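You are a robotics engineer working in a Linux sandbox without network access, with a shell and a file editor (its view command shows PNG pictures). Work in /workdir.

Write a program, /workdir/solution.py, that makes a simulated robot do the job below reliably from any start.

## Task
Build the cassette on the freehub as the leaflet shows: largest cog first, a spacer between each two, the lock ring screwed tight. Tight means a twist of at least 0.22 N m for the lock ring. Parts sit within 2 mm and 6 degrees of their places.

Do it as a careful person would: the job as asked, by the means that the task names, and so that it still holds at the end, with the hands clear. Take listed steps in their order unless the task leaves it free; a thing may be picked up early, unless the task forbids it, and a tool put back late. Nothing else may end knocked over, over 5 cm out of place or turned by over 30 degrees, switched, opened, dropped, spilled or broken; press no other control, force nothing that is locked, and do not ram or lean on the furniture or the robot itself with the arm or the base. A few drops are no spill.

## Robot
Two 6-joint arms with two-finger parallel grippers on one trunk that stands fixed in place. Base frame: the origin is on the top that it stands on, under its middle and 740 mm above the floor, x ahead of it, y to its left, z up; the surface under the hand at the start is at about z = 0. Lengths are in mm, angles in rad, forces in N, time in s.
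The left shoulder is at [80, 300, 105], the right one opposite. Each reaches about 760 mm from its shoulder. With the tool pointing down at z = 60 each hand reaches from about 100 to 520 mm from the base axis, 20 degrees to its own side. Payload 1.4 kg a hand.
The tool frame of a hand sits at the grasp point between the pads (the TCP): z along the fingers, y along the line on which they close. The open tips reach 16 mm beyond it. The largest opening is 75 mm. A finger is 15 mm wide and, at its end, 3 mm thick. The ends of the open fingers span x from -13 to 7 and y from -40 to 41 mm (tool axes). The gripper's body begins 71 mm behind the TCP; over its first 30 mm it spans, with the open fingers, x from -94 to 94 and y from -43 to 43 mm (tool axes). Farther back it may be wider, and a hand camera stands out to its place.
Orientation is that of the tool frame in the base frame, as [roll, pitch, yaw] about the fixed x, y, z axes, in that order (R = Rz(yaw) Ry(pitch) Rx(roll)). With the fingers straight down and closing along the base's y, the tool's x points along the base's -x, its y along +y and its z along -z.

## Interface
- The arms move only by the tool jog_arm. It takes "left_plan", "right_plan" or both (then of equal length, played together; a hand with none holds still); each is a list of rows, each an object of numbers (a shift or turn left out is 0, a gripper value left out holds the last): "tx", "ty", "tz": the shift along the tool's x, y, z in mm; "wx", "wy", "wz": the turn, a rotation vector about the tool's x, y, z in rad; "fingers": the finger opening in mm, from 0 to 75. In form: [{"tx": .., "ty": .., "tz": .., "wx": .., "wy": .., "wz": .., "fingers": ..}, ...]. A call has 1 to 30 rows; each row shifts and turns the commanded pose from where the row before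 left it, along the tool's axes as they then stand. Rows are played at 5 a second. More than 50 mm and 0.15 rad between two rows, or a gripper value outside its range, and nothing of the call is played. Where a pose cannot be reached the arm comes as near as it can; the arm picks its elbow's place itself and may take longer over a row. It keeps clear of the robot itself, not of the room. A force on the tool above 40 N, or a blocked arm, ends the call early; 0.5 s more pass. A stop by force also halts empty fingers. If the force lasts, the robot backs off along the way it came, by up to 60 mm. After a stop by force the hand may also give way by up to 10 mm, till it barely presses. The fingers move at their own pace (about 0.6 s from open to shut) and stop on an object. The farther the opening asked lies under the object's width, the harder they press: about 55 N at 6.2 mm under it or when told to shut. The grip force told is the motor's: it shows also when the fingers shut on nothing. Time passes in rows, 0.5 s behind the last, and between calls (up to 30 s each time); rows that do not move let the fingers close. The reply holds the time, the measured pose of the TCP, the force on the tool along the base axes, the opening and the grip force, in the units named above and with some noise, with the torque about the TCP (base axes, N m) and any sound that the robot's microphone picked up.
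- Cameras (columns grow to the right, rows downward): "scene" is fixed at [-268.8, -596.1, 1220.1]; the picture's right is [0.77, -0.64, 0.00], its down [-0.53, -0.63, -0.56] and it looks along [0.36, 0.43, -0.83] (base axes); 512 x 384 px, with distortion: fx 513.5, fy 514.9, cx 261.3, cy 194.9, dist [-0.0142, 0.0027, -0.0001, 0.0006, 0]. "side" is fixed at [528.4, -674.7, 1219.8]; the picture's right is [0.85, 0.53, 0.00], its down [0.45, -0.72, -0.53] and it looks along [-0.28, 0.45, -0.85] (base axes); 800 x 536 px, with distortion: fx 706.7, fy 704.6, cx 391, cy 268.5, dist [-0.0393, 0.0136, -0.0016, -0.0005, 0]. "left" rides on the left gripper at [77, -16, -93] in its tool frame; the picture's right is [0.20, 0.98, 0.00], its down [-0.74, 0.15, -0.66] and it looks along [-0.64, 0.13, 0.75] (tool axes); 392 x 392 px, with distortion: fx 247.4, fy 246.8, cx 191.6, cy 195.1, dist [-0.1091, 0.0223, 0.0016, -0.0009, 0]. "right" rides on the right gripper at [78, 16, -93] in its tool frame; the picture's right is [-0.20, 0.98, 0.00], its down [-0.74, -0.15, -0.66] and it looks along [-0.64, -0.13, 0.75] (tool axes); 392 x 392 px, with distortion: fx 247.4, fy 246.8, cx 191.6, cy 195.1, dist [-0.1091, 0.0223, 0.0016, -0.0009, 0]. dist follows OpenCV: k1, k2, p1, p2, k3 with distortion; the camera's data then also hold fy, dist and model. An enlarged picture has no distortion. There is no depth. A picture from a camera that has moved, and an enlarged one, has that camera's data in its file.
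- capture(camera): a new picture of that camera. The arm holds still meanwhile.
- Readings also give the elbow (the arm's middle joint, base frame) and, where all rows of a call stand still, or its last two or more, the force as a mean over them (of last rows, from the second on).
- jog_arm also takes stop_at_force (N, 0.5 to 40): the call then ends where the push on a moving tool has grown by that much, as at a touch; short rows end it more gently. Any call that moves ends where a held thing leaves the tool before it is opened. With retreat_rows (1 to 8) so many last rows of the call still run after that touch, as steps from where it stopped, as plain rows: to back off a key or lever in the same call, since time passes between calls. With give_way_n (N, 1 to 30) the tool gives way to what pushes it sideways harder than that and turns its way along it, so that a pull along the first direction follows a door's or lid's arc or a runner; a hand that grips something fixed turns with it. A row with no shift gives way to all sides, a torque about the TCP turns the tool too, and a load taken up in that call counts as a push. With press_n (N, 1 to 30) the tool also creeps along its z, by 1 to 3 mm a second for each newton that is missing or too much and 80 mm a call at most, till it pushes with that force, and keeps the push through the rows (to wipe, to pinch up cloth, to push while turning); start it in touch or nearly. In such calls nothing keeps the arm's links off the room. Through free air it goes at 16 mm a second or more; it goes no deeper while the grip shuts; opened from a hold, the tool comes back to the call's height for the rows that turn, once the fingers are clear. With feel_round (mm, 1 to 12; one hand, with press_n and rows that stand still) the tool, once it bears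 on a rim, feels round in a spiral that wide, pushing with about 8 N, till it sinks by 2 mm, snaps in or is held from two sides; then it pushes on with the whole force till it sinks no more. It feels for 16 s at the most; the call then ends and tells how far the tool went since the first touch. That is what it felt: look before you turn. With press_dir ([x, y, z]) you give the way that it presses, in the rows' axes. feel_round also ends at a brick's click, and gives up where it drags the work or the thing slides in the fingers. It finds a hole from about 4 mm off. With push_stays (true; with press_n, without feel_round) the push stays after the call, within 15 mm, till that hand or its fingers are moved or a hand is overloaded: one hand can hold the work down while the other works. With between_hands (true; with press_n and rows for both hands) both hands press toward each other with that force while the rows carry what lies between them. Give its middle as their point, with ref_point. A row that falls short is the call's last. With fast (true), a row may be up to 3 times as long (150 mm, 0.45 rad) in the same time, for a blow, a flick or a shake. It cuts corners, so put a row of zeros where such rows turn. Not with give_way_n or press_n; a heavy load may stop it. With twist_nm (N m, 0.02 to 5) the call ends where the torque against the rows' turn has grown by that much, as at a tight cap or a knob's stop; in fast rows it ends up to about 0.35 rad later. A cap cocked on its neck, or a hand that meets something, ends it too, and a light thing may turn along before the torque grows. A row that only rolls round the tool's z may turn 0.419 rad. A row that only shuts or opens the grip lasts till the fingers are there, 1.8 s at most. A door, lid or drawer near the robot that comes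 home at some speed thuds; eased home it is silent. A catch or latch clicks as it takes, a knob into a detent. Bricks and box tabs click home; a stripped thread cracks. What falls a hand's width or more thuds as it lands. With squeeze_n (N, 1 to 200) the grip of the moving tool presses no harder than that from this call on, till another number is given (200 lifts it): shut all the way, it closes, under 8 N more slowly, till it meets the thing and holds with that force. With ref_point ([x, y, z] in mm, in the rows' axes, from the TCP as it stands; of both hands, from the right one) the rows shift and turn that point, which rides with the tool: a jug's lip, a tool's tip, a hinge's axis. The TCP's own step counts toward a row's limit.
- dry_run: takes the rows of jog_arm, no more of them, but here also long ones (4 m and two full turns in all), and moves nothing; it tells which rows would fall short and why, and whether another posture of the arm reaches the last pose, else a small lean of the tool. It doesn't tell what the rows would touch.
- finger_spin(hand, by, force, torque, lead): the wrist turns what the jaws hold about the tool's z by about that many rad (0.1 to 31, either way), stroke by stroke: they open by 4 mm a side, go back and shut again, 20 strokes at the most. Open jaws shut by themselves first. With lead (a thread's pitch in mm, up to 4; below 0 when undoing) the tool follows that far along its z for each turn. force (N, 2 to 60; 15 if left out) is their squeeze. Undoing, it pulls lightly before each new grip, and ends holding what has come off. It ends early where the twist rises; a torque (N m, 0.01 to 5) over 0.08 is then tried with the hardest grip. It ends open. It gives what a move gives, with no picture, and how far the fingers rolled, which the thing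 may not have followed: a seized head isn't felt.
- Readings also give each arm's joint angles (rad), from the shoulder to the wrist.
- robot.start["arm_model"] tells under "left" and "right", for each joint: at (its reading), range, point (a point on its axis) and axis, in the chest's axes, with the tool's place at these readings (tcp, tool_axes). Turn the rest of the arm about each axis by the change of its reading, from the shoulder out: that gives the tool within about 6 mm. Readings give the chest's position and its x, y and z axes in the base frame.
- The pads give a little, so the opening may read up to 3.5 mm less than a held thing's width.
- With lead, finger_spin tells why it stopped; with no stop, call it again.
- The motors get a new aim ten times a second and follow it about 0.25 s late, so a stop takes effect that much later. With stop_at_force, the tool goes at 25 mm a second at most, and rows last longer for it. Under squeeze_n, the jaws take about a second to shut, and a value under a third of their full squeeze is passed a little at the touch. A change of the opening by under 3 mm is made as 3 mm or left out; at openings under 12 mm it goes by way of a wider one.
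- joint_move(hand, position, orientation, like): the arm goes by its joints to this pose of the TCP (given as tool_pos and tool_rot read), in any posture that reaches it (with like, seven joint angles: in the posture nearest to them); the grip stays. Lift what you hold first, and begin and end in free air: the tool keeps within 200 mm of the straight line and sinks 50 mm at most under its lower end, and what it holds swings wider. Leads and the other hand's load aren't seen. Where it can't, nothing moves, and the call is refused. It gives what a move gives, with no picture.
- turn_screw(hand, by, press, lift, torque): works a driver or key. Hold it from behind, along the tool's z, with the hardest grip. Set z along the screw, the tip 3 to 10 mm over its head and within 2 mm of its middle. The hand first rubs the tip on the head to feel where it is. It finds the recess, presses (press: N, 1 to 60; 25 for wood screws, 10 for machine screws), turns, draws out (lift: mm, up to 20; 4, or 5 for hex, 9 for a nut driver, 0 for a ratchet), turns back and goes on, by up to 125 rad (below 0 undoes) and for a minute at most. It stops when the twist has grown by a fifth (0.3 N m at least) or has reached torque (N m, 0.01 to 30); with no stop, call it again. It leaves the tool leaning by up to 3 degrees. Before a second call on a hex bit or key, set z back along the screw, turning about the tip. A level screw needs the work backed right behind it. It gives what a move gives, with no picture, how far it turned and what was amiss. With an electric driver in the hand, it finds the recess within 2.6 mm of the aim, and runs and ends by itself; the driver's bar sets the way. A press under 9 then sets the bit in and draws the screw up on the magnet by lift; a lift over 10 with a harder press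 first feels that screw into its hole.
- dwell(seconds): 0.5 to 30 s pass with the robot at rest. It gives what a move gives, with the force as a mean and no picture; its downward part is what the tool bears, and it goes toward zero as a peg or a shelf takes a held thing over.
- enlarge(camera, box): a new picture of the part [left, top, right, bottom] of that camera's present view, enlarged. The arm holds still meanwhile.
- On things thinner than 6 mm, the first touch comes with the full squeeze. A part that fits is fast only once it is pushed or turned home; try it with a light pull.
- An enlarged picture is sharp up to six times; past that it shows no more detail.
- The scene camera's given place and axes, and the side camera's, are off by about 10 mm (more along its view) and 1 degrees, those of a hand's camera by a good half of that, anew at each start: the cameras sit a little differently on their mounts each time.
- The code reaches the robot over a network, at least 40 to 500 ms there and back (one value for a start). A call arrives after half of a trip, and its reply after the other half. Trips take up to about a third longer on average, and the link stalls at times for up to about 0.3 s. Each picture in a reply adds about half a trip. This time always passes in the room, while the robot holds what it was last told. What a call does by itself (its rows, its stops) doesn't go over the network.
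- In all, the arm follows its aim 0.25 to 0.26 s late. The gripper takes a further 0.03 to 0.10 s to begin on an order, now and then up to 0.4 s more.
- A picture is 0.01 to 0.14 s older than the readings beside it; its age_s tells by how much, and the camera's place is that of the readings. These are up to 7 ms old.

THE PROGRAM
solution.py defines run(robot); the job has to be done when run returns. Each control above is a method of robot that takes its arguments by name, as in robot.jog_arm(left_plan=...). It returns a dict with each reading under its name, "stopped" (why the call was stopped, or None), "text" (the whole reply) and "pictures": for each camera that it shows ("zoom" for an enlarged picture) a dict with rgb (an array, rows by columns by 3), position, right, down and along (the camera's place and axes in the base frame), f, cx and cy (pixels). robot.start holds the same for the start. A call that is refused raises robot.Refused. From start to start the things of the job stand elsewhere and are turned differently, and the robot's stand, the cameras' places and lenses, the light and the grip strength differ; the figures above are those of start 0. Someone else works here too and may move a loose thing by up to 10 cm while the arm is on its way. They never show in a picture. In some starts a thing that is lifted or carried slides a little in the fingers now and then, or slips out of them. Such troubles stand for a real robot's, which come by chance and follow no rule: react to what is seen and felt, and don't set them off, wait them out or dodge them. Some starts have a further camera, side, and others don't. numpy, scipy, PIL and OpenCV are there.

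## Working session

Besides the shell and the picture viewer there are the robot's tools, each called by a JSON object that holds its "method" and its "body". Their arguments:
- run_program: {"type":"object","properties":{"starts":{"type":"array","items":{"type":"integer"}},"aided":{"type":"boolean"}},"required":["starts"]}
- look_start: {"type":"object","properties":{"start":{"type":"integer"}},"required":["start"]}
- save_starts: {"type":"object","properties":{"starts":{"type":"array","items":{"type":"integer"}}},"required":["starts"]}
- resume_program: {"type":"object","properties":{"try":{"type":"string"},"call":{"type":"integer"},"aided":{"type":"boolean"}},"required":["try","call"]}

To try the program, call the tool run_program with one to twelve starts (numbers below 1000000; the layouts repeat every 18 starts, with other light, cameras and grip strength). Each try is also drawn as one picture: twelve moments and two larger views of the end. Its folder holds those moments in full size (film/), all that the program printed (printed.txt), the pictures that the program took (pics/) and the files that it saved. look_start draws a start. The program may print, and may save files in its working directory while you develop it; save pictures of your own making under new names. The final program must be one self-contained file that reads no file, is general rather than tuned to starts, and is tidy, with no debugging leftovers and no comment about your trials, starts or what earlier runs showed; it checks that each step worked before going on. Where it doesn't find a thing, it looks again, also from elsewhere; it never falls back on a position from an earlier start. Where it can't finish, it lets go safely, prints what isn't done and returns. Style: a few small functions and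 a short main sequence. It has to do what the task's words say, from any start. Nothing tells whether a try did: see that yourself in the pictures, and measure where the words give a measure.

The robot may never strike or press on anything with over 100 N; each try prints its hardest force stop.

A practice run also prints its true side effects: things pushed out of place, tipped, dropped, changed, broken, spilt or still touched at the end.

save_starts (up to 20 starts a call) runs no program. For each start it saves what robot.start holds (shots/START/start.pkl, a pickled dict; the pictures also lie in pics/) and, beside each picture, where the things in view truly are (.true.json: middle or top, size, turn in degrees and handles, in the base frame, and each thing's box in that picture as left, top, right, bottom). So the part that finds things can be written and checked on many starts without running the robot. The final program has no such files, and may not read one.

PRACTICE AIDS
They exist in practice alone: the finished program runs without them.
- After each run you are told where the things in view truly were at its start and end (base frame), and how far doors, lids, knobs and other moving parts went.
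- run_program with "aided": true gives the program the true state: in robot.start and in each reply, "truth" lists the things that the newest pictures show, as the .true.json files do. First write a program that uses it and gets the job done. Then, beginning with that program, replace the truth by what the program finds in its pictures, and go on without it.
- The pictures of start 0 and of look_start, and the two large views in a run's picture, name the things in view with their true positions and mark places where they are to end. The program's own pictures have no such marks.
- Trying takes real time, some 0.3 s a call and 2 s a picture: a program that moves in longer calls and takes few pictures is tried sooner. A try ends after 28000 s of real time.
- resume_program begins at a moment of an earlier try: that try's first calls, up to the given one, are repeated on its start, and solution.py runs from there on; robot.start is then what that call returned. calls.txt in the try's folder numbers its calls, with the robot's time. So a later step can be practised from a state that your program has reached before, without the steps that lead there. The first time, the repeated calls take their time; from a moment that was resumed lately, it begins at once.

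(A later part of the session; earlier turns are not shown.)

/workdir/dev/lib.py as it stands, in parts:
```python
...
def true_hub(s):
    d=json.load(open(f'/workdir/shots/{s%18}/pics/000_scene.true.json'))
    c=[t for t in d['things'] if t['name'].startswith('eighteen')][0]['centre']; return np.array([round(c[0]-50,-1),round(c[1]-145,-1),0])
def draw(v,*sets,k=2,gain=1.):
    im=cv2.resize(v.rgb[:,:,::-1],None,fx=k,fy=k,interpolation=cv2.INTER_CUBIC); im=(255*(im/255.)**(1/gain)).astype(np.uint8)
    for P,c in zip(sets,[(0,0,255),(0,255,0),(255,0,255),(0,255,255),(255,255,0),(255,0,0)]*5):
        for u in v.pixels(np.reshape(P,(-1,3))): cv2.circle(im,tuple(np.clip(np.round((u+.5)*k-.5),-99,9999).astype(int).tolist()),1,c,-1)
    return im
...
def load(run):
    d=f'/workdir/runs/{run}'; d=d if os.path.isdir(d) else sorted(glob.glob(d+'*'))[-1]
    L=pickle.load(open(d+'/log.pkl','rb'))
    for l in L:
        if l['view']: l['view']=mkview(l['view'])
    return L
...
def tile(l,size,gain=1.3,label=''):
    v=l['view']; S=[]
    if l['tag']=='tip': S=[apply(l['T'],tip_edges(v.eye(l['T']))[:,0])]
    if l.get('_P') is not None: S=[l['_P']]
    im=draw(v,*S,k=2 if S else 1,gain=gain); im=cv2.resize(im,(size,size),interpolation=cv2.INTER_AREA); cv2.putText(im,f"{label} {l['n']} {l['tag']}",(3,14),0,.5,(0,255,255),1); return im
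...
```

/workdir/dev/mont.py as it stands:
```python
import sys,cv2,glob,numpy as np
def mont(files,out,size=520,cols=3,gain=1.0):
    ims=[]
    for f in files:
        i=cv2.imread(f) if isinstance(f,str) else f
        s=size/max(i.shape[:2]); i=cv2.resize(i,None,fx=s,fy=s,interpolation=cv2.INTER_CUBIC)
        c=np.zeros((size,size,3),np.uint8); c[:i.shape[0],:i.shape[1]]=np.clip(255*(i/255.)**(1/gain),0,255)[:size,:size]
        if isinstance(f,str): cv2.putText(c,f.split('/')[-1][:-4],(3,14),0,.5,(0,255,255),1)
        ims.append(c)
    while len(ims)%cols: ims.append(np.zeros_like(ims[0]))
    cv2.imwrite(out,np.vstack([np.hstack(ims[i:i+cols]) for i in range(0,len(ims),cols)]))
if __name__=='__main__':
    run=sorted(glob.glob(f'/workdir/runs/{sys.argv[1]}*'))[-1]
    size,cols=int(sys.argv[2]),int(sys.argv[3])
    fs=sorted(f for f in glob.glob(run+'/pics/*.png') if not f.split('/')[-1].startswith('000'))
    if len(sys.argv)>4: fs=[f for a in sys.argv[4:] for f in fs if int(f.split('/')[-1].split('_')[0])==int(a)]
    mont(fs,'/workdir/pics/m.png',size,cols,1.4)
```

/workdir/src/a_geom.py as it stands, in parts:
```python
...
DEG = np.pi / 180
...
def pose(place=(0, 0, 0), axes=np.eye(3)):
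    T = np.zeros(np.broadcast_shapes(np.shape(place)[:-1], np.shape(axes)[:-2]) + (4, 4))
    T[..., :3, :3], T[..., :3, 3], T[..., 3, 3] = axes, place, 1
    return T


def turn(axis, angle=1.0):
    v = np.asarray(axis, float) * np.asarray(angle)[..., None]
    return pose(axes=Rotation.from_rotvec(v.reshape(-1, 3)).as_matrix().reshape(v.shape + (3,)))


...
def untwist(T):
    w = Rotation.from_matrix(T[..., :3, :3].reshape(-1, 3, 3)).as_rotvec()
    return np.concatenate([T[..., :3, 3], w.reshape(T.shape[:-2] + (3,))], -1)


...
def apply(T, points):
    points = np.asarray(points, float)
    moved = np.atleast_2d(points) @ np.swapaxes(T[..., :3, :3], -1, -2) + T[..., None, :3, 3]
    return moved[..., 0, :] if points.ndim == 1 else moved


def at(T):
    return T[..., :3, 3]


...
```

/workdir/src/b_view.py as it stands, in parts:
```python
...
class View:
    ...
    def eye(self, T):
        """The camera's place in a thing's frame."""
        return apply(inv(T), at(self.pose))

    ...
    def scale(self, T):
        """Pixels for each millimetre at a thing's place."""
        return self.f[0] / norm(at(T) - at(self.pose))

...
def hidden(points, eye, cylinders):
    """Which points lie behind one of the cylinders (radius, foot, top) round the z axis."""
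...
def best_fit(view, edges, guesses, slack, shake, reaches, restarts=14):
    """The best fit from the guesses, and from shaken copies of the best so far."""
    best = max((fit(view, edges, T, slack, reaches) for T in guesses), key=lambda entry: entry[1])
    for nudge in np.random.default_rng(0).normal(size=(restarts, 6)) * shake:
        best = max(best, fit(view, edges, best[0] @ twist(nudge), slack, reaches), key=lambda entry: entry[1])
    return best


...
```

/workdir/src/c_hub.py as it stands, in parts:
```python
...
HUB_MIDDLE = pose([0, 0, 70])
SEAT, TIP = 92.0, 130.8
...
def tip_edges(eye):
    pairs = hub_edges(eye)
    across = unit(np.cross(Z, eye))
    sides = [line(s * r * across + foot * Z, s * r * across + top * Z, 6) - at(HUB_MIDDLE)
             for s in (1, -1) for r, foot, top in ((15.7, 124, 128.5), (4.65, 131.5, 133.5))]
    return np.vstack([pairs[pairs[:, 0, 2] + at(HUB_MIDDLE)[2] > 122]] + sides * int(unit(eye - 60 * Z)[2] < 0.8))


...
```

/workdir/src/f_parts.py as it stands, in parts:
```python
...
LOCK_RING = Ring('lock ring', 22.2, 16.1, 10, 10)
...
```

```bash
cd /workdir; grep -n "checkpoint cog14" -A70 runs/024_start5/dev.txt | cut -c1-200
```

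```text
170:checkpoint cog14 536
171-[539] ring {'T': [68.2, -351.4, 17.4, -1.5, -0.8, -0.0], 'score': 0.68, 'share': 0.87}
172-[539] choice {'way': 90, 'pitch': 18.0, 'cost': 0.06}
173-[543] ring {'T': [64.4, -355.6, 20.8, -0.9, 0.3, -0.0], 'score': 0.64, 'share': 0.72}
174-[545] down {'miss': 0.38, 'off': [0.23, 0.28, -0.13]}
175-[547] shut {'w': 43.7, 'name': 'lock ring'}
176-[551] ring {'T': [12.1, 13.2, 160.8, -3.4, -10.6, 141.8], 'score': 0.76, 'share': 0.6}
177-[552] tip {'T': [-0.3, 1.4, 71.0, 0.0, 0.0, 0.0], 'share': 0.56}
178-[554] ring {'T': [0.2, 4.3, 154.8, 0.4, -0.4, 1.9], 'score': 0.69, 'share': 0.6}
179-[558] above {'loc': [-0.1, 0.1, 140.7, 0.1, 0.0, -0.6], 'miss': 0.34, 'held': [4.1, 0.5, 13.8, 73.6, -146.6, -11.3]}
180-[559] low {'loc': [1.5, 1.2, 133.1, 0.8, -0.7, -0.7], 'F': [1.2, 1.6, 2.1]}
181-[560] first {'loc': [2.3, -0.1, 130.9, 1.5, -0.6, -49.9], 'F': [-0.8, -1.4, -1.2]}
182-[568] stroke {'k': 0, 'w': 43.5, 'stops': 0, 'loc': [2.4, -0.7, 127.2, -0.6, 0.4, -99.0]}
183-[593] stroke {'k': 5, 'w': 43.7, 'stops': 0, 'loc': [2.8, -0.6, 127.8, -0.5, 0.0, -99.0]}
184-[618] stroke {'k': 10, 'w': 43.5, 'stops': 0, 'loc': [3.9, -0.7, 128.0, -0.2, -0.1, -99.3]}
185-[643] stroke {'k': 15, 'w': 43.7, 'stops': 0, 'loc': [2.7, -0.5, 127.5, -0.4, -0.0, -99.1]}
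186-[668] stroke {'k': 20, 'w': 43.5, 'stops': 0, 'loc': [2.5, -0.7, 127.3, -0.5, 0.2, -99.2]}
187-[672] STOP jog_arm stopped in row 29 (right hand): the torque grew by the amount asked; the commanded pose is
188-[673] stroke {'k': 21, 'w': 43.5, 'stops': 1, 'loc': [3.1, -1.2, 127.9, -0.6, -0.0, -91.8]}
189-[679] STOP jog_arm stopped in row 3 (right hand): the torque grew by the amount asked; the commanded pose is 
190-[680] stroke {'k': 22, 'w': 43.7, 'stops': 2, 'loc': [1.8, 1.0, 126.2, -0.1, -0.1, -3.8]}
191-[683] tip {'T': [0.0, -0.5, 71.6, 0.0, 0.0, -0.0], 'share': 0.64}
192-[683] seated {'name': 'lock ring', 'off': [0.2, 0.3, 0.1, 0.1, -0.0, -3.0], 'share': 0.25}
193-[687] STOP jog_arm stopped in row 3 (right hand): the torque grew by the amount asked; the commanded pose is 
194-[688] stroke {'k': 0, 'w': 43.5, 'stops': 1, 'loc': [1.4, 2.1, 126.9, -0.4, -0.5, -2.1]}
195-[693] STOP jog_arm stopped in row 3 (right hand): the torque grew by the amount asked; the commanded pose is 
196-[694] stroke {'k': 1, 'w': 43.5, 'stops': 2, 'loc': [2.0, 2.8, 127.2, 0.6, -0.1, -2.3]}
197-[697] tip {'T': [0.2, -0.2, 71.7, 0.0, 0.0, -0.0], 'share': 0.63}
198-[697] seated {'name': 'lock ring', 'off': [0.3, 0.3, -0.1, 0.1, -0.2, -0.1], 'share': 0.29}
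199-[701] STOP jog_arm stopped in row 3 (right hand): the torque grew by the amount asked; the commanded pose is 
200-[702] stroke {'k': 0, 'w': 43.5, 'stops': 1, 'loc': [1.7, 2.5, 127.5, -0.1, -0.7, -1.8]}
201-[707] STOP jog_arm stopped in row 3 (right hand): the torque grew by the amount asked; the commanded pose is 
202-[708] stroke {'k': 1, 'w': 43.5, 'stops': 2, 'loc': [1.3, 2.9, 127.8, 0.4, -0.3, -1.2]}
203-[711] tip {'T': [0.0, -0.3, 71.5, 0.0, 0.0, -0.0], 'share': 0.62}
204-[711] seated {'name': 'lock ring', 'off': [0.1, 0.4, -0.0, 0.1, 0.0, 2.9], 'share': 0.26}
205-Traceback (most recent call last):
206-  File "solution.py", line 1239, in run
207-    try: experiment(robot)
208-         ~~~~~~~~~~^^^^^^^
209-  File "solution.py", line 1247, in experiment
210-    persist(c,add,part)
211-    ~~~~~~~^^^^^^^^^^^^
212-  File "solution.py", line 1184, in persist
213-    add(cell, part)
214-    ~~~^^^^^^^^^^^^
215-  File "solution.py", line 1160, in add_lock_ring
216-    raise Lost('the lock ring does not go tight')
217-<run_path>.Lost: the lock ring does not go tight
218-
```

```bash
cd /workdir; cat > dev/s1.py <<'EOF'
from lib import *
ims=[]
L=load('024_start8')
ims+=[tile(l,392,1.3,'8') for l in L if l['view'] and l['tag']=='seated']
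ims+=[tile(l,392,1.3,'8') for l in L if l['view'] and l['n'] in (218,274)]
for r in ('024_start5','024_start3'):
    L=load(r); ims+=[tile(l,392,1.3,r[-1]) for l in L if l['view'] and l['tag']=='seated' and l['name']=='lock ring'][:2]
mont(ims,'/workdir/pics/m.png',392,4)
for r in ('024_start8',):
    for l in load(r):
        if l['tag']=='seated': print(l['n'],[(t['name'][:12],t['centre']) for t in l['truth'] if abs(t['centre'][0]-290)<10 and abs(t['centre'][1]+50)<10] if isinstance(l['truth'],list) else l['truth'])
EOF
cd dev; python3 s1.py; grep -v "tip\|cog {" ../runs/024_start3/dev.txt | grep -B12 -A3 trouble | cut -c1-170 | head -120
```

```text
112 [('twenty-eight', [289.0, -51.0, 93.0])]
140 [('twenty-eight', [289.0, -51.0, 93.0]), ('cog spacer', [289.0, -50.0, 96.0])]
197 [('twenty-eight', [289.0, -51.0, 93.0]), ('twenty-four ', [289.0, -51.0, 99.0]), ('cog spacer', [289.0, -50.0, 96.0])]
227 [('twenty-eight', [289.0, -51.0, 93.0]), ('twenty-four ', [289.0, -51.0, 99.0]), ('cog spacer', [290.0, -49.0, 120.0]), ('cog spacer', [289.0, -50.0, 96.0])]
246 [('twenty-eight', [289.0, -51.0, 93.0]), ('twenty-four ', [289.0, -51.0, 99.0]), ('cog spacer', [290.0, -50.0, 120.0]), ('cog spacer', [289.0, -50.0, 96.0])]
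260 [('twenty-eight', [289.0, -51.0, 93.0]), ('twenty-four ', [289.0, -51.0, 99.0]), ('cog spacer', [290.0, -49.0, 120.0]), ('cog spacer', [289.0, -50.0, 96.0])]
checkpoint cog24 215
[217] ring {'T': [78.6, -265.3, 7.3, 0.8, 9.5, -0.1], 'score': 0.87, 'share': 0.97}
[217] choice {'way': 190, 'pitch': 24.0, 'cost': 110.38}
[220] ring {'T': [76.8, -262.4, 12.2, 0.7, 9.8, -0.0], 'score': 0.89, 'share': 0.9}
[235] down {'miss': 4.36, 'off': [0.68, -0.67, 3.18]}
[237] shut {'w': 0.0, 'name': 'spacer'}
[244] ring {'T': [76.8, -262.3, 12.7, 1.5, 9.8, -0.1], 'score': 0.91, 'share': 0.89}
[255] down {'miss': 3.37, 'off': [0.01, 0.32, 3.03]}
[257] shut {'w': 0.0, 'name': 'spacer'}
[264] ring {'T': [77.3, -263.7, 12.6, 1.5, 9.7, -0.1], 'score': 0.91, 'share': 0.91}
[275] down {'miss': 2.63, 'off': [-0.69, -0.14, 1.72]}
[277] shut {'w': 0.0, 'name': 'spacer'}
[278] trouble {'why': 'the spacer does not stay in the fingers'}
[285] ring {'T': [76.7, -263.1, 7.6, 0.9, 9.6, 0.0], 'score': 0.87, 'share': 0.97}
[285] choice {'way': 190, 'pitch': 24.0, 'cost': 115.41}
[288] ring {'T': [76.6, -262.5, 12.1, 0.9, 9.9, -0.1], 'score': 0.9, 'share': 0.92}
[298] down {'miss': 3.48, 'off': [1.03, 0.0, 3.14]}
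[300] shut {'w': 0.0, 'name': 'spacer'}
[307] ring {'T': [76.8, -262.4, 12.5, 0.9, 9.7, -0.1], 'score': 0.92, 'share': 0.93}
[317] down {'miss': 4.49, 'off': [1.53, -1.54, -3.44]}
[319] shut {'w': 47.3, 'name': 'spacer'}
[326] ring {'T': [78.4, -266.3, 12.2, 2.3, 9.6, -0.2], 'score': 0.94, 'share': 0.86}
[339] down {'miss': 1.47, 'off': [0.3, 0.39, 1.17]}
[341] shut {'w': 47.1, 'name': 'spacer'}
[342] trouble {'why': 'the spacer does not stay in the fingers'}
[349] ring {'T': [-17.0, -350.3, 13.3, -0.3, -0.7, -0.0], 'score': 0.98, 'share': 0.98}
[349] choice {'way': 270, 'pitch': 24.0, 'cost': 0.06}
[356] ring {'T': [-18.1, -346.6, 16.2, -0.5, 0.1, -0.0], 'score': 0.55, 'share': 0.9}
--
checkpoint cog18 557
[559] ring {'T': [81.2, -268.4, 7.7, 2.5, 8.8, -0.2], 'score': 0.9, 'share': 0.95}
[559] choice {'way': 190, 'pitch': 24.0, 'cost': 70.17}
[564] ring {'T': [79.7, -265.6, 12.1, 2.3, 9.6, -0.2], 'score': 0.94, 'share': 0.86}
[571] down {'miss': 0.81, 'off': [-0.5, -0.14, 0.62]}
[573] shut {'w': 47.1, 'name': 'spacer'}
[577] ring {'T': [82.1, -266.2, 12.6, 2.8, 9.5, -0.2], 'score': 0.95, 'share': 0.86}
[585] down {'miss': 0.74, 'off': [0.48, -0.45, 0.33]}
[587] shut {'w': 47.0, 'name': 'spacer'}
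[591] ring {'T': [83.9, -265.7, 12.4, 0.5, 10.4, -0.0], 'score': 0.96, 'share': 0.87}
[601] down {'miss': 2.7, 'off': [2.33, 0.08, 0.8]}
[603] shut {'w': 46.8, 'name': 'spacer'}
[604] trouble {'why': 'the spacer does not stay in the fingers'}
[611] ring {'T': [86.4, -266.4, 6.3, -0.9, 10.3, 0.0], 'score': 0.89, 'share': 0.96}
[611] choice {'way': 190, 'pitch': 24.0, 'cost': 565.97}
[616] ring {'T': [84.5, -265.9, 12.0, -0.8, 11.3, 0.1], 'score': 0.96, 'share': 0.9}
[621] down {'miss': 0.26, 'off': [0.01, -0.24, -0.1]}
[623] shut {'w': 46.6, 'name': 'spacer'}
[627] ring {'T': [86.0, -266.3, 12.5, -0.7, 11.7, 0.1], 'score': 0.96, 'share': 0.88}
[637] down {'miss': 0.87, 'off': [0.7, 0.04, -0.51]}
[639] shut {'w': 46.4, 'name': 'spacer'}
[643] ring {'T': [86.3, -265.6, 12.5, -0.8, 11.9, 0.1], 'score': 0.97, 'share': 0.83}
[653] down {'miss': 1.74, 'off': [-1.61, -0.56, 0.08]}
[655] shut {'w': 46.4, 'name': 'spacer'}
[656] trouble {'why': 'the spacer does not stay in the fingers'}
[663] ring {'T': [-13.5, -283.4, 9.8, -5.0, 9.0, -0.9], 'score': 0.98, 'share': 0.92}
[663] choice {'way': 270, 'pitch': 24.0, 'cost': 0.17}
[670] ring {'T': [-15.5, -279.6, 12.4, -4.6, 9.5, 0.3], 'score': 0.69, 'share': 0.79}
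--
checkpoint cog16 754
[756] ring {'T': [87.5, -268.0, 8.7, -0.6, 12.2, 0.1], 'score': 0.89, 'share': 0.9}
[756] choice {'way': 190, 'pitch': 24.0, 'cost': 751.83}
[759] ring {'T': [87.3, -265.4, 11.5, -0.9, 12.3, 0.1], 'score': 0.96, 'share': 0.88}
[763] down {'miss': 0.87, 'off': [0.26, -0.81, 0.2]}
[765] shut {'w': 46.4, 'name': 'spacer'}
[769] ring {'T': [88.1, -266.3, 12.4, -0.7, 12.6, 0.1], 'score': 0.96, 'share': 0.86}
[779] down {'miss': 2.1, 'off': [-1.37, -1.12, -0.97]}
[781] shut {'w': 46.2, 'name': 'spacer'}
[785] ring {'T': [88.4, -265.9, 11.8, -0.7, 12.9, 0.1], 'score': 0.97, 'share': 0.92}
[788] down {'miss': 0.94, 'off': [0.49, -0.04, 0.8]}
[790] shut {'w': 45.9, 'name': 'spacer'}
[791] trouble {'why': 'the spacer does not stay in the fingers'}
[798] ring {'T': [89.0, -266.0, 8.0, -0.4, 12.6, 0.0], 'score': 0.91, 'share': 0.91}
[798] choice {'way': 190, 'pitch': 24.0, 'cost': 1459.14}
[801] ring {'T': [88.8, -265.8, 11.6, -0.9, 13.0, 0.1], 'score': 0.96, 'share': 0.86}
```

View /workdir/pics/m.png

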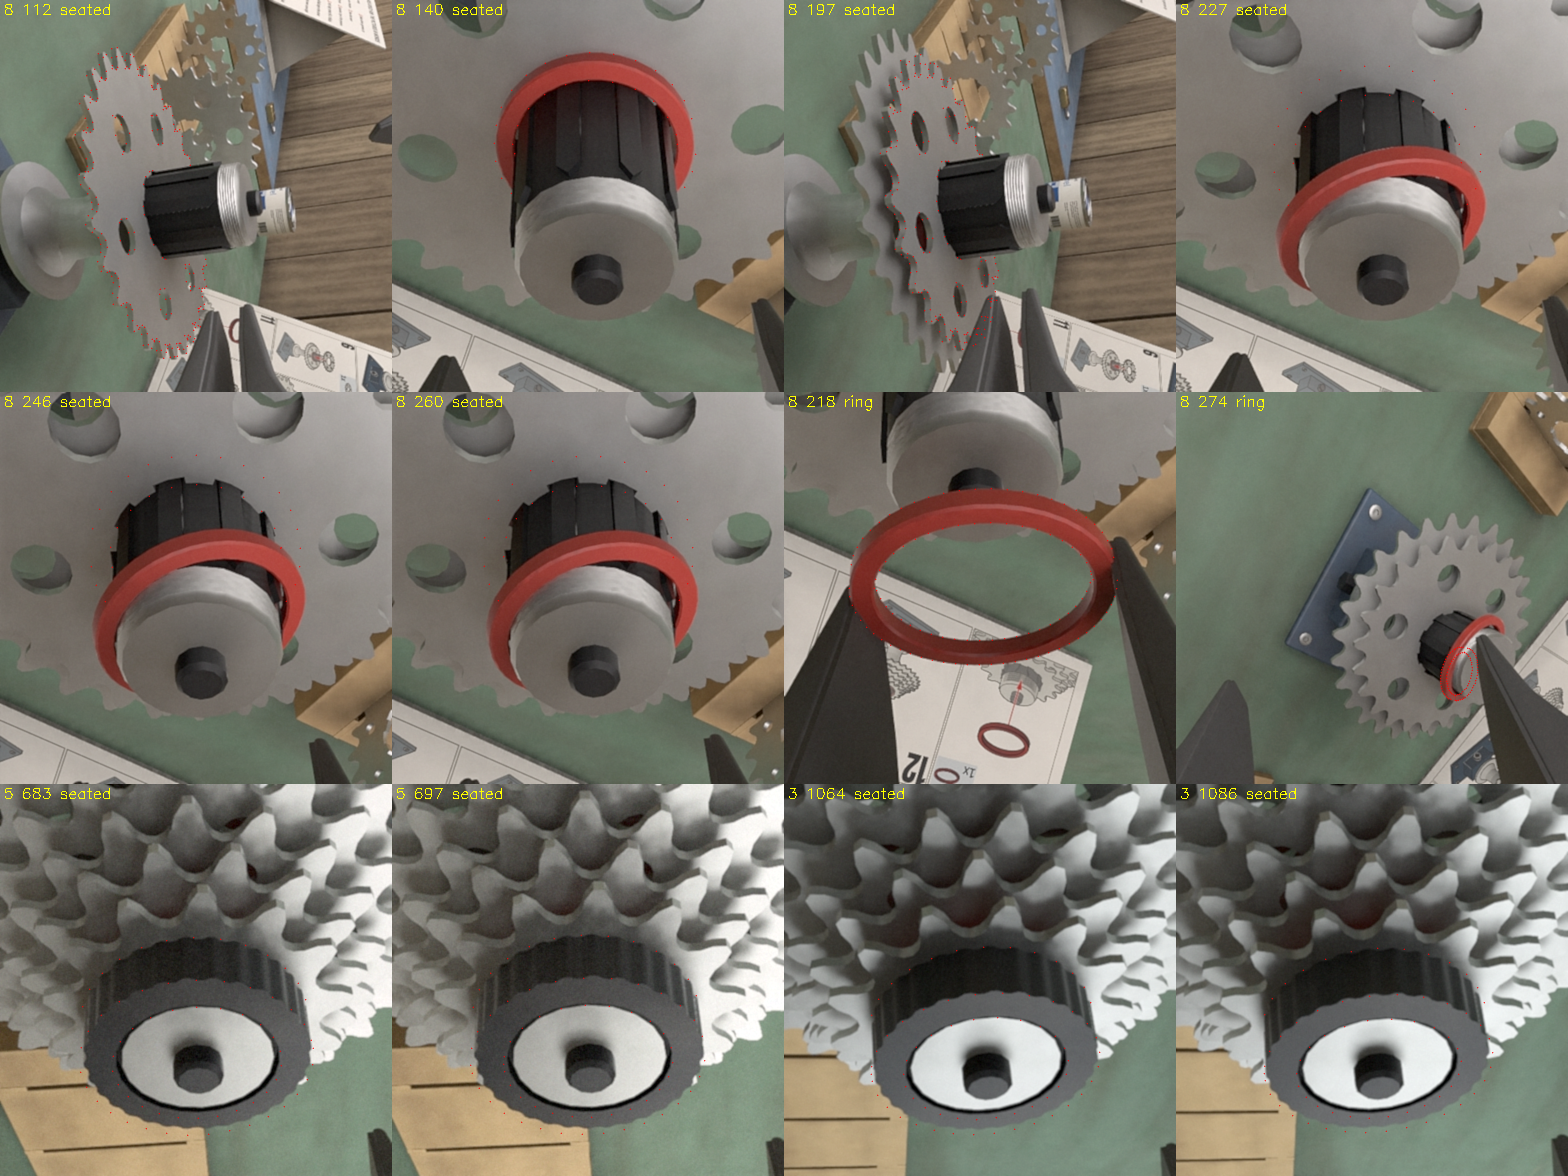

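```bash
cd /workdir/dev; cat > s2.py <<'EOF'
from lib import *
for s in range(18):
    d=json.load(open(f'/workdir/shots/{s}/pics/000_scene.true.json')); h=true_hub(s)
    for t in d['things']:
        if t['name']=='leaflet':
            if s==0: print(t)
            print(s,h[:2],np.array(t['centre'])-h,t.get('size'),t.get('turn'),t.get('yaw_deg'), [ (x['name'][:10],(np.array(x['centre'])-h).round().tolist()) for x in d['things'] if not any(k in x['name'] for k in ('cog','ring','leaflet'))])
EOF
python3 s2.py; grep -c tamped ../runs/024_start*/dev.txt; grep "seated" ../runs/024_start[35]/dev.txt | cut -c20-160; grep "choice {'way\|shut.*spacer\|shut.*lock" ../runs/024_start3/dev.txt | tail -12
```

```text
{'name': 'leaflet', 'centre': [508.0, -45.0, 133.0], 'size': [420.0, 193.0, 265.0], 'yaw': -92.0, 'tilt': 0, 'foot_top_z': [0.0, 265.0], 'box': [283, 54, 433, 234]}
0 [240. -50.] [268.   5. 133.] [420.0, 193.0, 265.0] None None [('small enam', [340.0, 580.0, 36.0]), ('enamel mug', [340.0, -580.0, 40.0])]
1 [290.  50.] [269. -37. 133.] [420.0, 193.0, 265.0] None None [('enamel mug', [340.0, -580.0, 40.0]), ('small enam', [340.0, 580.0, 36.0])]
2 [290. 100.] [261. -17. 133.] [420.0, 193.0, 265.0] None None [('enamel mug', [340.0, -580.0, 40.0])]
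3 [290. 100.] [269. -18. 133.] [420.0, 193.0, 265.0] None None [('enamel mug', [340.0, -580.0, 40.0])]
4 [290.   0.] [245. -74. 133.] [420.0, 193.0, 265.0] None None [('enamel mug', [340.0, -580.0, 40.0]), ('small enam', [340.0, 580.0, 36.0])]
5 [290.   0.] [217. -79. 133.] [420.0, 193.0, 265.0] None None [('enamel mug', [340.0, -580.0, 40.0]), ('small enam', [340.0, 580.0, 36.0])]
6 [290.  50.] [294.  62. 133.] [420.0, 193.0, 265.0] None None [('enamel mug', [340.0, -580.0, 40.0]), ('small enam', [340.0, 580.0, 36.0])]
7 [290.   0.] [236.  94. 133.] [420.0, 193.0, 265.0] None None [('enamel mug', [340.0, -580.0, 40.0]), ('small enam', [340.0, 580.0, 36.0])]
8 [290. -50.] [266.  -6. 133.] [420.0, 193.0, 265.0] None None [('small enam', [340.0, 580.0, 36.0]), ('enamel mug', [340.0, -580.0, 40.0])]
9 [290.  50.] [301. -62. 133.] [420.0, 193.0, 265.0] None None [('enamel mug', [340.0, -580.0, 40.0]), ('small enam', [340.0, 580.0, 36.0])]
10 [290.  50.] [295.   3. 133.] [420.0, 193.0, 265.0] None None [('enamel mug', [340.0, -580.0, 40.0]), ('small enam', [340.0, 580.0, 36.0])]
11 [290.   0.] [250.  11. 133.] [420.0, 193.0, 265.0] None None [('enamel mug', [340.0, -580.0, 40.0]), ('small enam', [340.0, 580.0, 36.0])]
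12 [290.  50.] [237.  14. 133.] [420.0, 193.0, 265.0] None None [('enamel mug', [340.0, -580.0, 40.0]), ('small enam', [340.0, 580.0, 36.0])]
13 [240.  50.] [301. -61. 133.] [420.0, 193.0, 265.0] None None [('enamel mug', [340.0, -580.0, 40.0]), ('small enam', [340.0, 580.0, 36.0])]
14 [290. 150.] [ 262. -122.  133.] [420.0, 193.0, 265.0] None None [('enamel mug', [340.0, -580.0, 40.0])]
15 [290.   0.] [267.  37. 133.] [420.0, 193.0, 265.0] None None [('enamel mug', [340.0, -580.0, 40.0]), ('small enam', [340.0, 580.0, 36.0])]
16 [290.  50.] [273. -88. 133.] [420.0, 193.0, 265.0] None None [('enamel mug', [340.0, -580.0, 40.0]), ('small enam', [340.0, 580.0, 36.0])]
17 [290. 100.] [292.  86. 133.] [420.0, 193.0, 265.0] None None [('enamel mug', [340.0, -580.0, 40.0])]
../runs/024_start3/dev.txt:2
../runs/024_start5/dev.txt:0
../runs/024_start8/dev.txt:3
dev.txt:[111] seated {'name': '28T cog', 'off': [0.3, -0.1, 0.1, 0.5, -0.1, -0.4], 'share': 0.73}
dev.txt:[140] seated {'name': 'spacer', 'off': [0.0, -0.1, -0.0, 0.0, 0.0, -3.0], 'share': 0.12}
dev.txt:[155] seated {'name': 'spacer', 'off': [0.3, 0.6, 0.1, -0.1, -0.2, -0.1], 'share': 0.68}
dev.txt:[214] seated {'name': '24T cog', 'off': [0.3, -0.8, -0.1, -0.1, -0.2, 0.3], 'share': 0.64}
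dev.txt:[386] seated {'name': 'spacer', 'off': [-0.1, 0.4, -0.0, 0.0, -0.1, 2.9], 'share': 0.68}
dev.txt:[452] seated {'name': '21T cog', 'off': [-0.4, 0.1, -0.1, -0.1, 0.3, -0.4], 'share': 0.69}
dev.txt:[492] seated {'name': 'spacer', 'off': [-0.1, -0.1, -0.1, 0.1, 0.0, 3.0], 'share': 0.12}
dev.txt:[507] seated {'name': 'spacer', 'off': [0.5, 0.5, 0.1, 0.1, 0.0, -0.1], 'share': 0.63}
dev.txt:[556] seated {'name': '18T cog', 'off': [0.2, 0.5, -0.3, 0.2, 0.0, -0.8], 'share': 0.61}
dev.txt:[701] seated {'name': 'spacer', 'off': [0.3, 0.5, 0.2, 0.0, -0.1, -0.1], 'share': 0.66}
dev.txt:[753] seated {'name': '16T cog', 'off': [0.5, 0.3, -0.5, 0.1, 0.0, -0.2], 'share': 0.65}
dev.txt:[856] seated {'name': 'spacer', 'off': [-0.4, 0.1, -0.2, 0.1, -0.2, -3.0], 'share': 0.6}
dev.txt:[910] seated {'name': '14T cog', 'off': [0.5, 0.4, -0.7, 0.0, 0.1, -0.5], 'share': 0.6}
dev.txt:[1064] seated {'name': 'lock ring', 'off': [0.1, 0.0, -0.2, 0.3, -0.0, -0.0], 'share': 0.27}
dev.txt:[1086] seated {'name': 'lock ring', 'off': [-0.1, -0.0, -0.1, 0.2, 0.2, -0.0], 'share': 0.26}
dev.txt:[1101] seated {'name': 'lock ring', 'off': [0.2, -0.0, -0.2, 0.3, -0.1, -0.0], 'share': 0.28}
dev.txt:[118] seated {'name': '28T cog', 'off': [0.1, 0.6, 0.1, 0.4, 0.1, 0.8], 'share': 0.73}
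dev.txt:[151] seated {'name': 'spacer', 'off': [-0.1, 0.3, -0.1, 0.1, -0.0, -0.1], 'share': 0.66}
dev.txt:[202] seated {'name': '24T cog', 'off': [0.4, -0.8, -0.1, -0.1, -0.3, 0.3], 'share': 0.7}
dev.txt:[230] seated {'name': 'spacer', 'off': [-0.0, 0.3, -0.1, 0.1, 0.0, -3.1], 'share': 0.68}
dev.txt:[291] seated {'name': '21T cog', 'off': [0.3, -0.5, -0.1, 0.0, -0.3, -0.1], 'share': 0.67}
dev.txt:[320] seated {'name': 'spacer', 'off': [0.6, 0.0, 0.0, 0.1, 0.2, -0.1], 'share': 0.68}
dev.txt:[376] seated {'name': '18T cog', 'off': [-0.5, 0.1, -0.3, -0.2, 0.0, -1.0], 'share': 0.62}
dev.txt:[402] seated {'name': 'spacer', 'off': [0.4, -0.2, -0.0, 0.1, 0.1, 3.0], 'share': 0.66}
dev.txt:[454] seated {'name': '16T cog', 'off': [0.4, 0.5, -0.4, 0.1, 0.2, -1.7], 'share': 0.66}
dev.txt:[488] seated {'name': 'spacer', 'off': [0.2, -0.1, -0.1, 0.2, 0.0, -3.0], 'share': 0.66}
dev.txt:[535] seated {'name': '14T cog', 'off': [0.7, 0.3, -0.7, 0.1, 0.3, -1.0], 'share': 0.63}
dev.txt:[683] seated {'name': 'lock ring', 'off': [0.2, 0.3, 0.1, 0.1, -0.0, -3.0], 'share': 0.25}
dev.txt:[697] seated {'name': 'lock ring', 'off': [0.3, 0.3, -0.1, 0.1, -0.2, -0.1], 'share': 0.29}
dev.txt:[711] seated {'name': 'lock ring', 'off': [0.1, 0.4, -0.0, 0.1, 0.0, 2.9], 'share': 0.26}
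[655] shut {'w': 46.4, 'name': 'spacer'}
[663] choice {'way': 270, 'pitch': 24.0, 'cost': 0.17}
[679] shut {'w': 41.4, 'name': 'spacer'}
[756] choice {'way': 190, 'pitch': 24.0, 'cost': 751.83}
[765] shut {'w': 46.4, 'name': 'spacer'}
[781] shut {'w': 46.2, 'name': 'spacer'}
[790] shut {'w': 45.9, 'name': 'spacer'}
[798] choice {'way': 190, 'pitch': 24.0, 'cost': 1459.14}
[814] shut {'w': 46.0, 'name': 'spacer'}
[834] shut {'w': 41.4, 'name': 'spacer'}
[913] choice {'way': 270, 'pitch': 24.0, 'cost': 0.12}
[929] shut {'w': 43.3, 'name': 'lock ring'}
```

```bash
cd /workdir/dev; cat > s2.py <<'EOF'
from lib import *
for s in range(18):
    d=json.load(open(f'/workdir/shots/{s}/pics/000_scene.true.json')); h=true_hub(s)
    for t in d['things']:
        if t['name']=='leaflet':
            T=pose(np.array(t['centre'])*[1,1,0]-h)@turn(Z,t['yaw']*DEG)
            print(s,t['yaw'],apply(T,[[210,-96.5,0],[-210,-96.5,0]])[:,:2].round().tolist(), [(np.array(x['centre'])-h-[0,0,0]).round().astype(int).tolist()+[x['tilt']] for x in d['things'] if ('spacer' in x['name'] or 'lock' in x['name']) and x['tilt']>3])
L=load('024_start3')
ims=[tile(l,392,1.3,'3') for l in L if l['view'] and l['n'] in (217,220,237,319,573,814,834)]
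ims+=[tile(l,392,1.3,'3') for l in L if l['view'] and l['n'] in (140,492) and l['tag']=='seated']
mont(ims,'/workdir/pics/m.png',392,5)
for l in L:
    if l['tag']=='seated' and l['n'] in (140,492): print(l['n'],[(t['name'][:12],t['centre'],t['tilt']) for t in l['truth'] if abs(t['centre'][0]-290)<10 and abs(t['centre'][1]-100)<10])
EOF
python3 s2.py
```

```text
0 -92.0 [[164.0, -202.0], [179.0, 218.0]] [[68, -212, 14, 10], [69, -288, 14, 10]]
1 -96.0 [[151.0, -236.0], [195.0, 182.0]] [[-22, -210, 14, 10], [-25, -284, 14, 10]]
2 -101.0 [[126.0, -205.0], [206.0, 208.0]] [[-22, -338, 14, 10]]
3 -74.0 [[234.0, -246.0], [118.0, 157.0]] [[-16, -284, 14, 10], [73, -264, 14, 10]]
4 -91.0 [[145.0, -282.0], [152.0, 138.0]] [[-21, -213, 14, 10], [-22, -339, 14, 10]]
5 -87.0 [[132.0, -294.0], [110.0, 126.0]] [[67, -209, 14, 10]]
6 -93.0 [[187.0, -143.0], [209.0, 277.0]] [[-23, -211, 14, 10], [-24, -285, 14, 10], [64, -211, 14, 10]]
7 -92.0 [[132.0, -113.0], [147.0, 307.0]] [[-26, -207, 15, 15], [-16, -342, 15, 14], [69, -340, 19, 16]]
8 -96.0 [[148.0, -205.0], [192.0, 213.0]] [[-20, -213, 15, 6]]
9 -88.0 [[212.0, -275.0], [197.0, 145.0]] [[-24, -213, 14, 10]]
10 -92.0 [[191.0, -204.0], [206.0, 216.0]] [[-22, -265, 14, 10], [-13, -357, 15, 15]]
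11 -82.0 [[184.0, -210.0], [125.0, 206.0]] []
12 -96.0 [[119.0, -185.0], [163.0, 233.0]] [[-21, -266, 15, 15], [-21, -338, 14, 10], [77, -341, 18, 14]]
13 -91.0 [[201.0, -269.0], [208.0, 151.0]] [[64, -192, 15, 14], [72, -265, 14, 10]]
14 -90.0 [[166.0, -332.0], [165.0, 88.0]] [[-21, -286, 14, 10]]
15 -85.0 [[189.0, -181.0], [153.0, 238.0]] [[-17, -210, 14, 10], [76, -341, 18, 14]]
16 -78.0 [[222.0, -313.0], [135.0, 97.0]] [[-15, -209, 14, 10]]
17 -78.0 [[241.0, -139.0], [154.0, 271.0]] [[72, -339, 19, 15]]
140 [('twenty-eight', [289.0, 100.0, 93.0], 0), ('cog spacer', [289.0, 100.0, 119.0], 16)]
492 [('twenty-eight', [289.0, 100.0, 93.0], 0), ('cog spacer', [290.0, 100.0, 96.0], 0), ('twenty-four ', [290.0, 99.0, 99.0], 0), ('twenty-one t', [289.0, 99.0, 104.0], 0), ('cog spacer', [290.0, 100.0, 101.0], 0), ('cog spacer', [289.0, 100.0, 119.0], 18)]
```

View /workdir/pics/m.png

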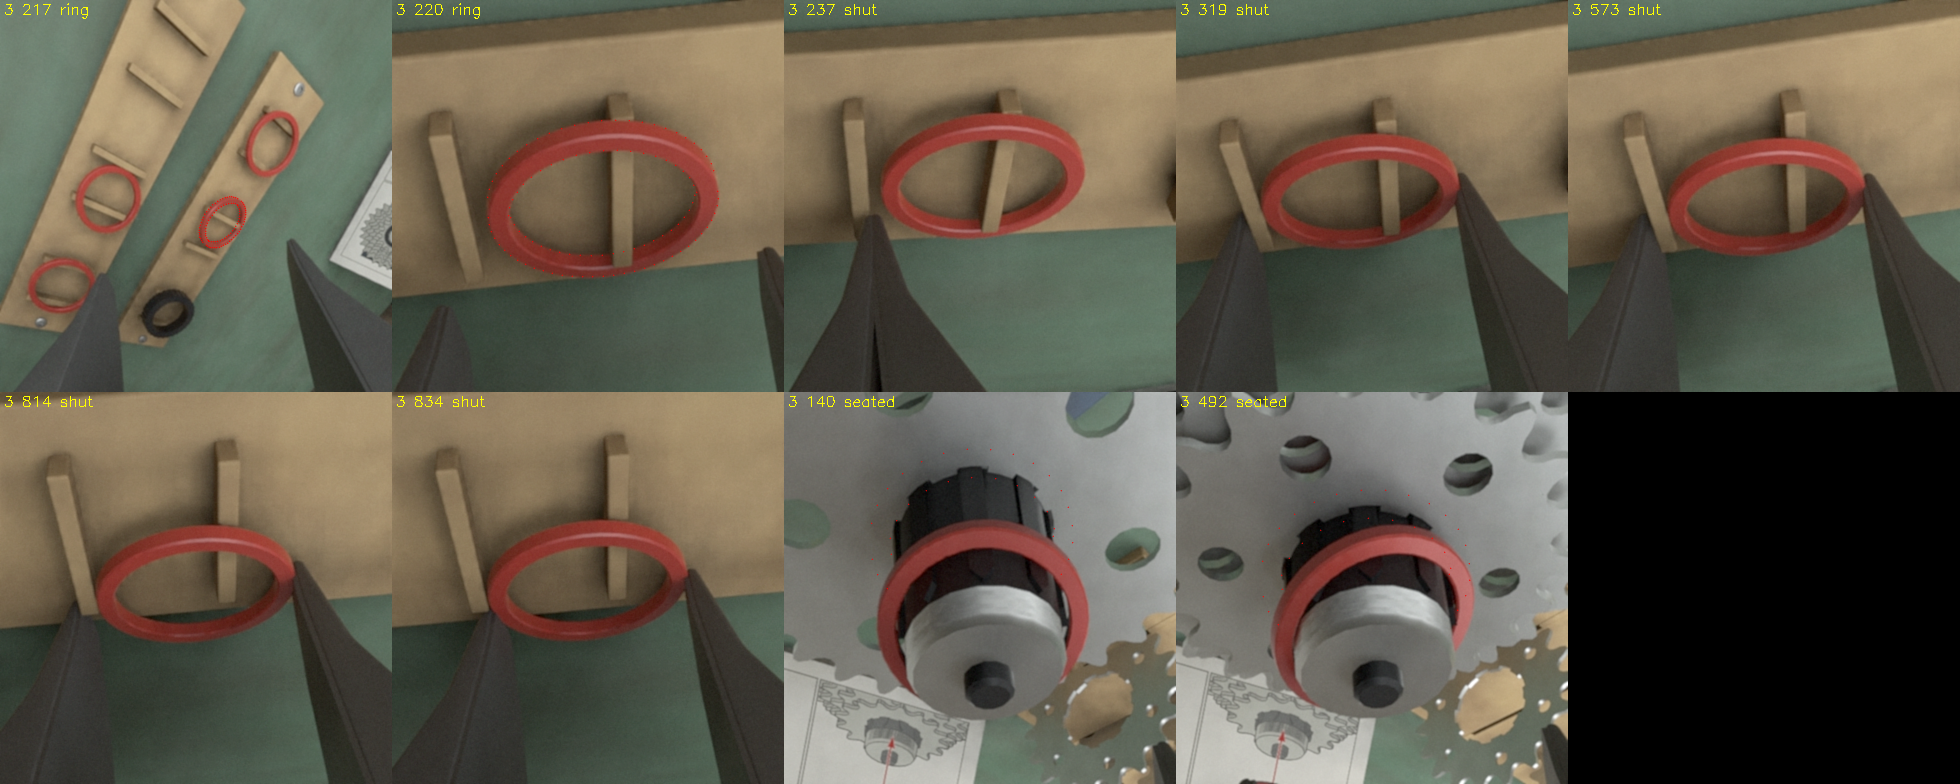

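```bash
cd /workdir/dev; cat > s3.py <<'EOF'
from lib import *
ims=[]
for r in ('024_start5','024_start3'):
    L=load(r)
    for i,l in enumerate(L):
        if l['tag']=='seated' and l['name']=='lock ring':
            v=l['view']; seat=l['_seat']; tip=L[i-1]['T']@inv(HUB_MIDDLE)
            ring=LOCK_RING
            def edges(eye):
                pairs=ring.edges(eye); return pairs[~hidden(pairs[:,0],eye,[(17,-3,TIP-127)])]
            T,sh=best_fit(v,edges,[tip@seat@pose([0,0,z]) for z in (-2,0,2)],[2,2,2,.02,.02,.001],np.zeros(6),(8,5,3,2,2),0)
            print(r,untwist(inv(tip)@T).round(2),round(sh,2),'eye',at(v.pose).round(),v.scale(seat))
            if len(ims)<2 or r[-1]=='3' and len(ims)<4:
                ims.append(draw(v,apply(T,edges(v.eye(T))[:,0]),apply(tip@HUB_MIDDLE,tip_edges(v.eye(tip@HUB_MIDDLE))[:,0]),k=3,gain=1.5)[350:1150,200:1000])
mont(ims[::2],'/workdir/pics/m.png',800,2)
EOF
python3 s3.py
```

```text
024_start5 [  0.07   3.49 123.07  -0.01   0.01  -0.  ] 0.66 eye [  -3. -113.  227.] 4.950380605953907
024_start5 [ -0.03   3.39 123.16  -0.01   0.01  -0.  ] 0.73 eye [  -0. -112.  227.] 4.949988058853575
024_start5 [ -0.08   3.14 123.34  -0.01   0.01  -0.  ] 0.61 eye [   1. -111.  227.] 4.895290779041568
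024_start3 [ -0.61   2.88 123.71  -0.01   0.    -0.  ] 0.79 eye [  23. -115.  217.] 4.83826945928085
024_start3 [ -0.56   2.78 123.91  -0.01  -0.    -0.  ] 0.55 eye [  24. -116.  215.] 4.843479676445986
024_start3 [ -0.65   2.93 123.73  -0.01   0.    -0.  ] 0.79 eye [  26. -117.  214.] 4.8431598054348095
```

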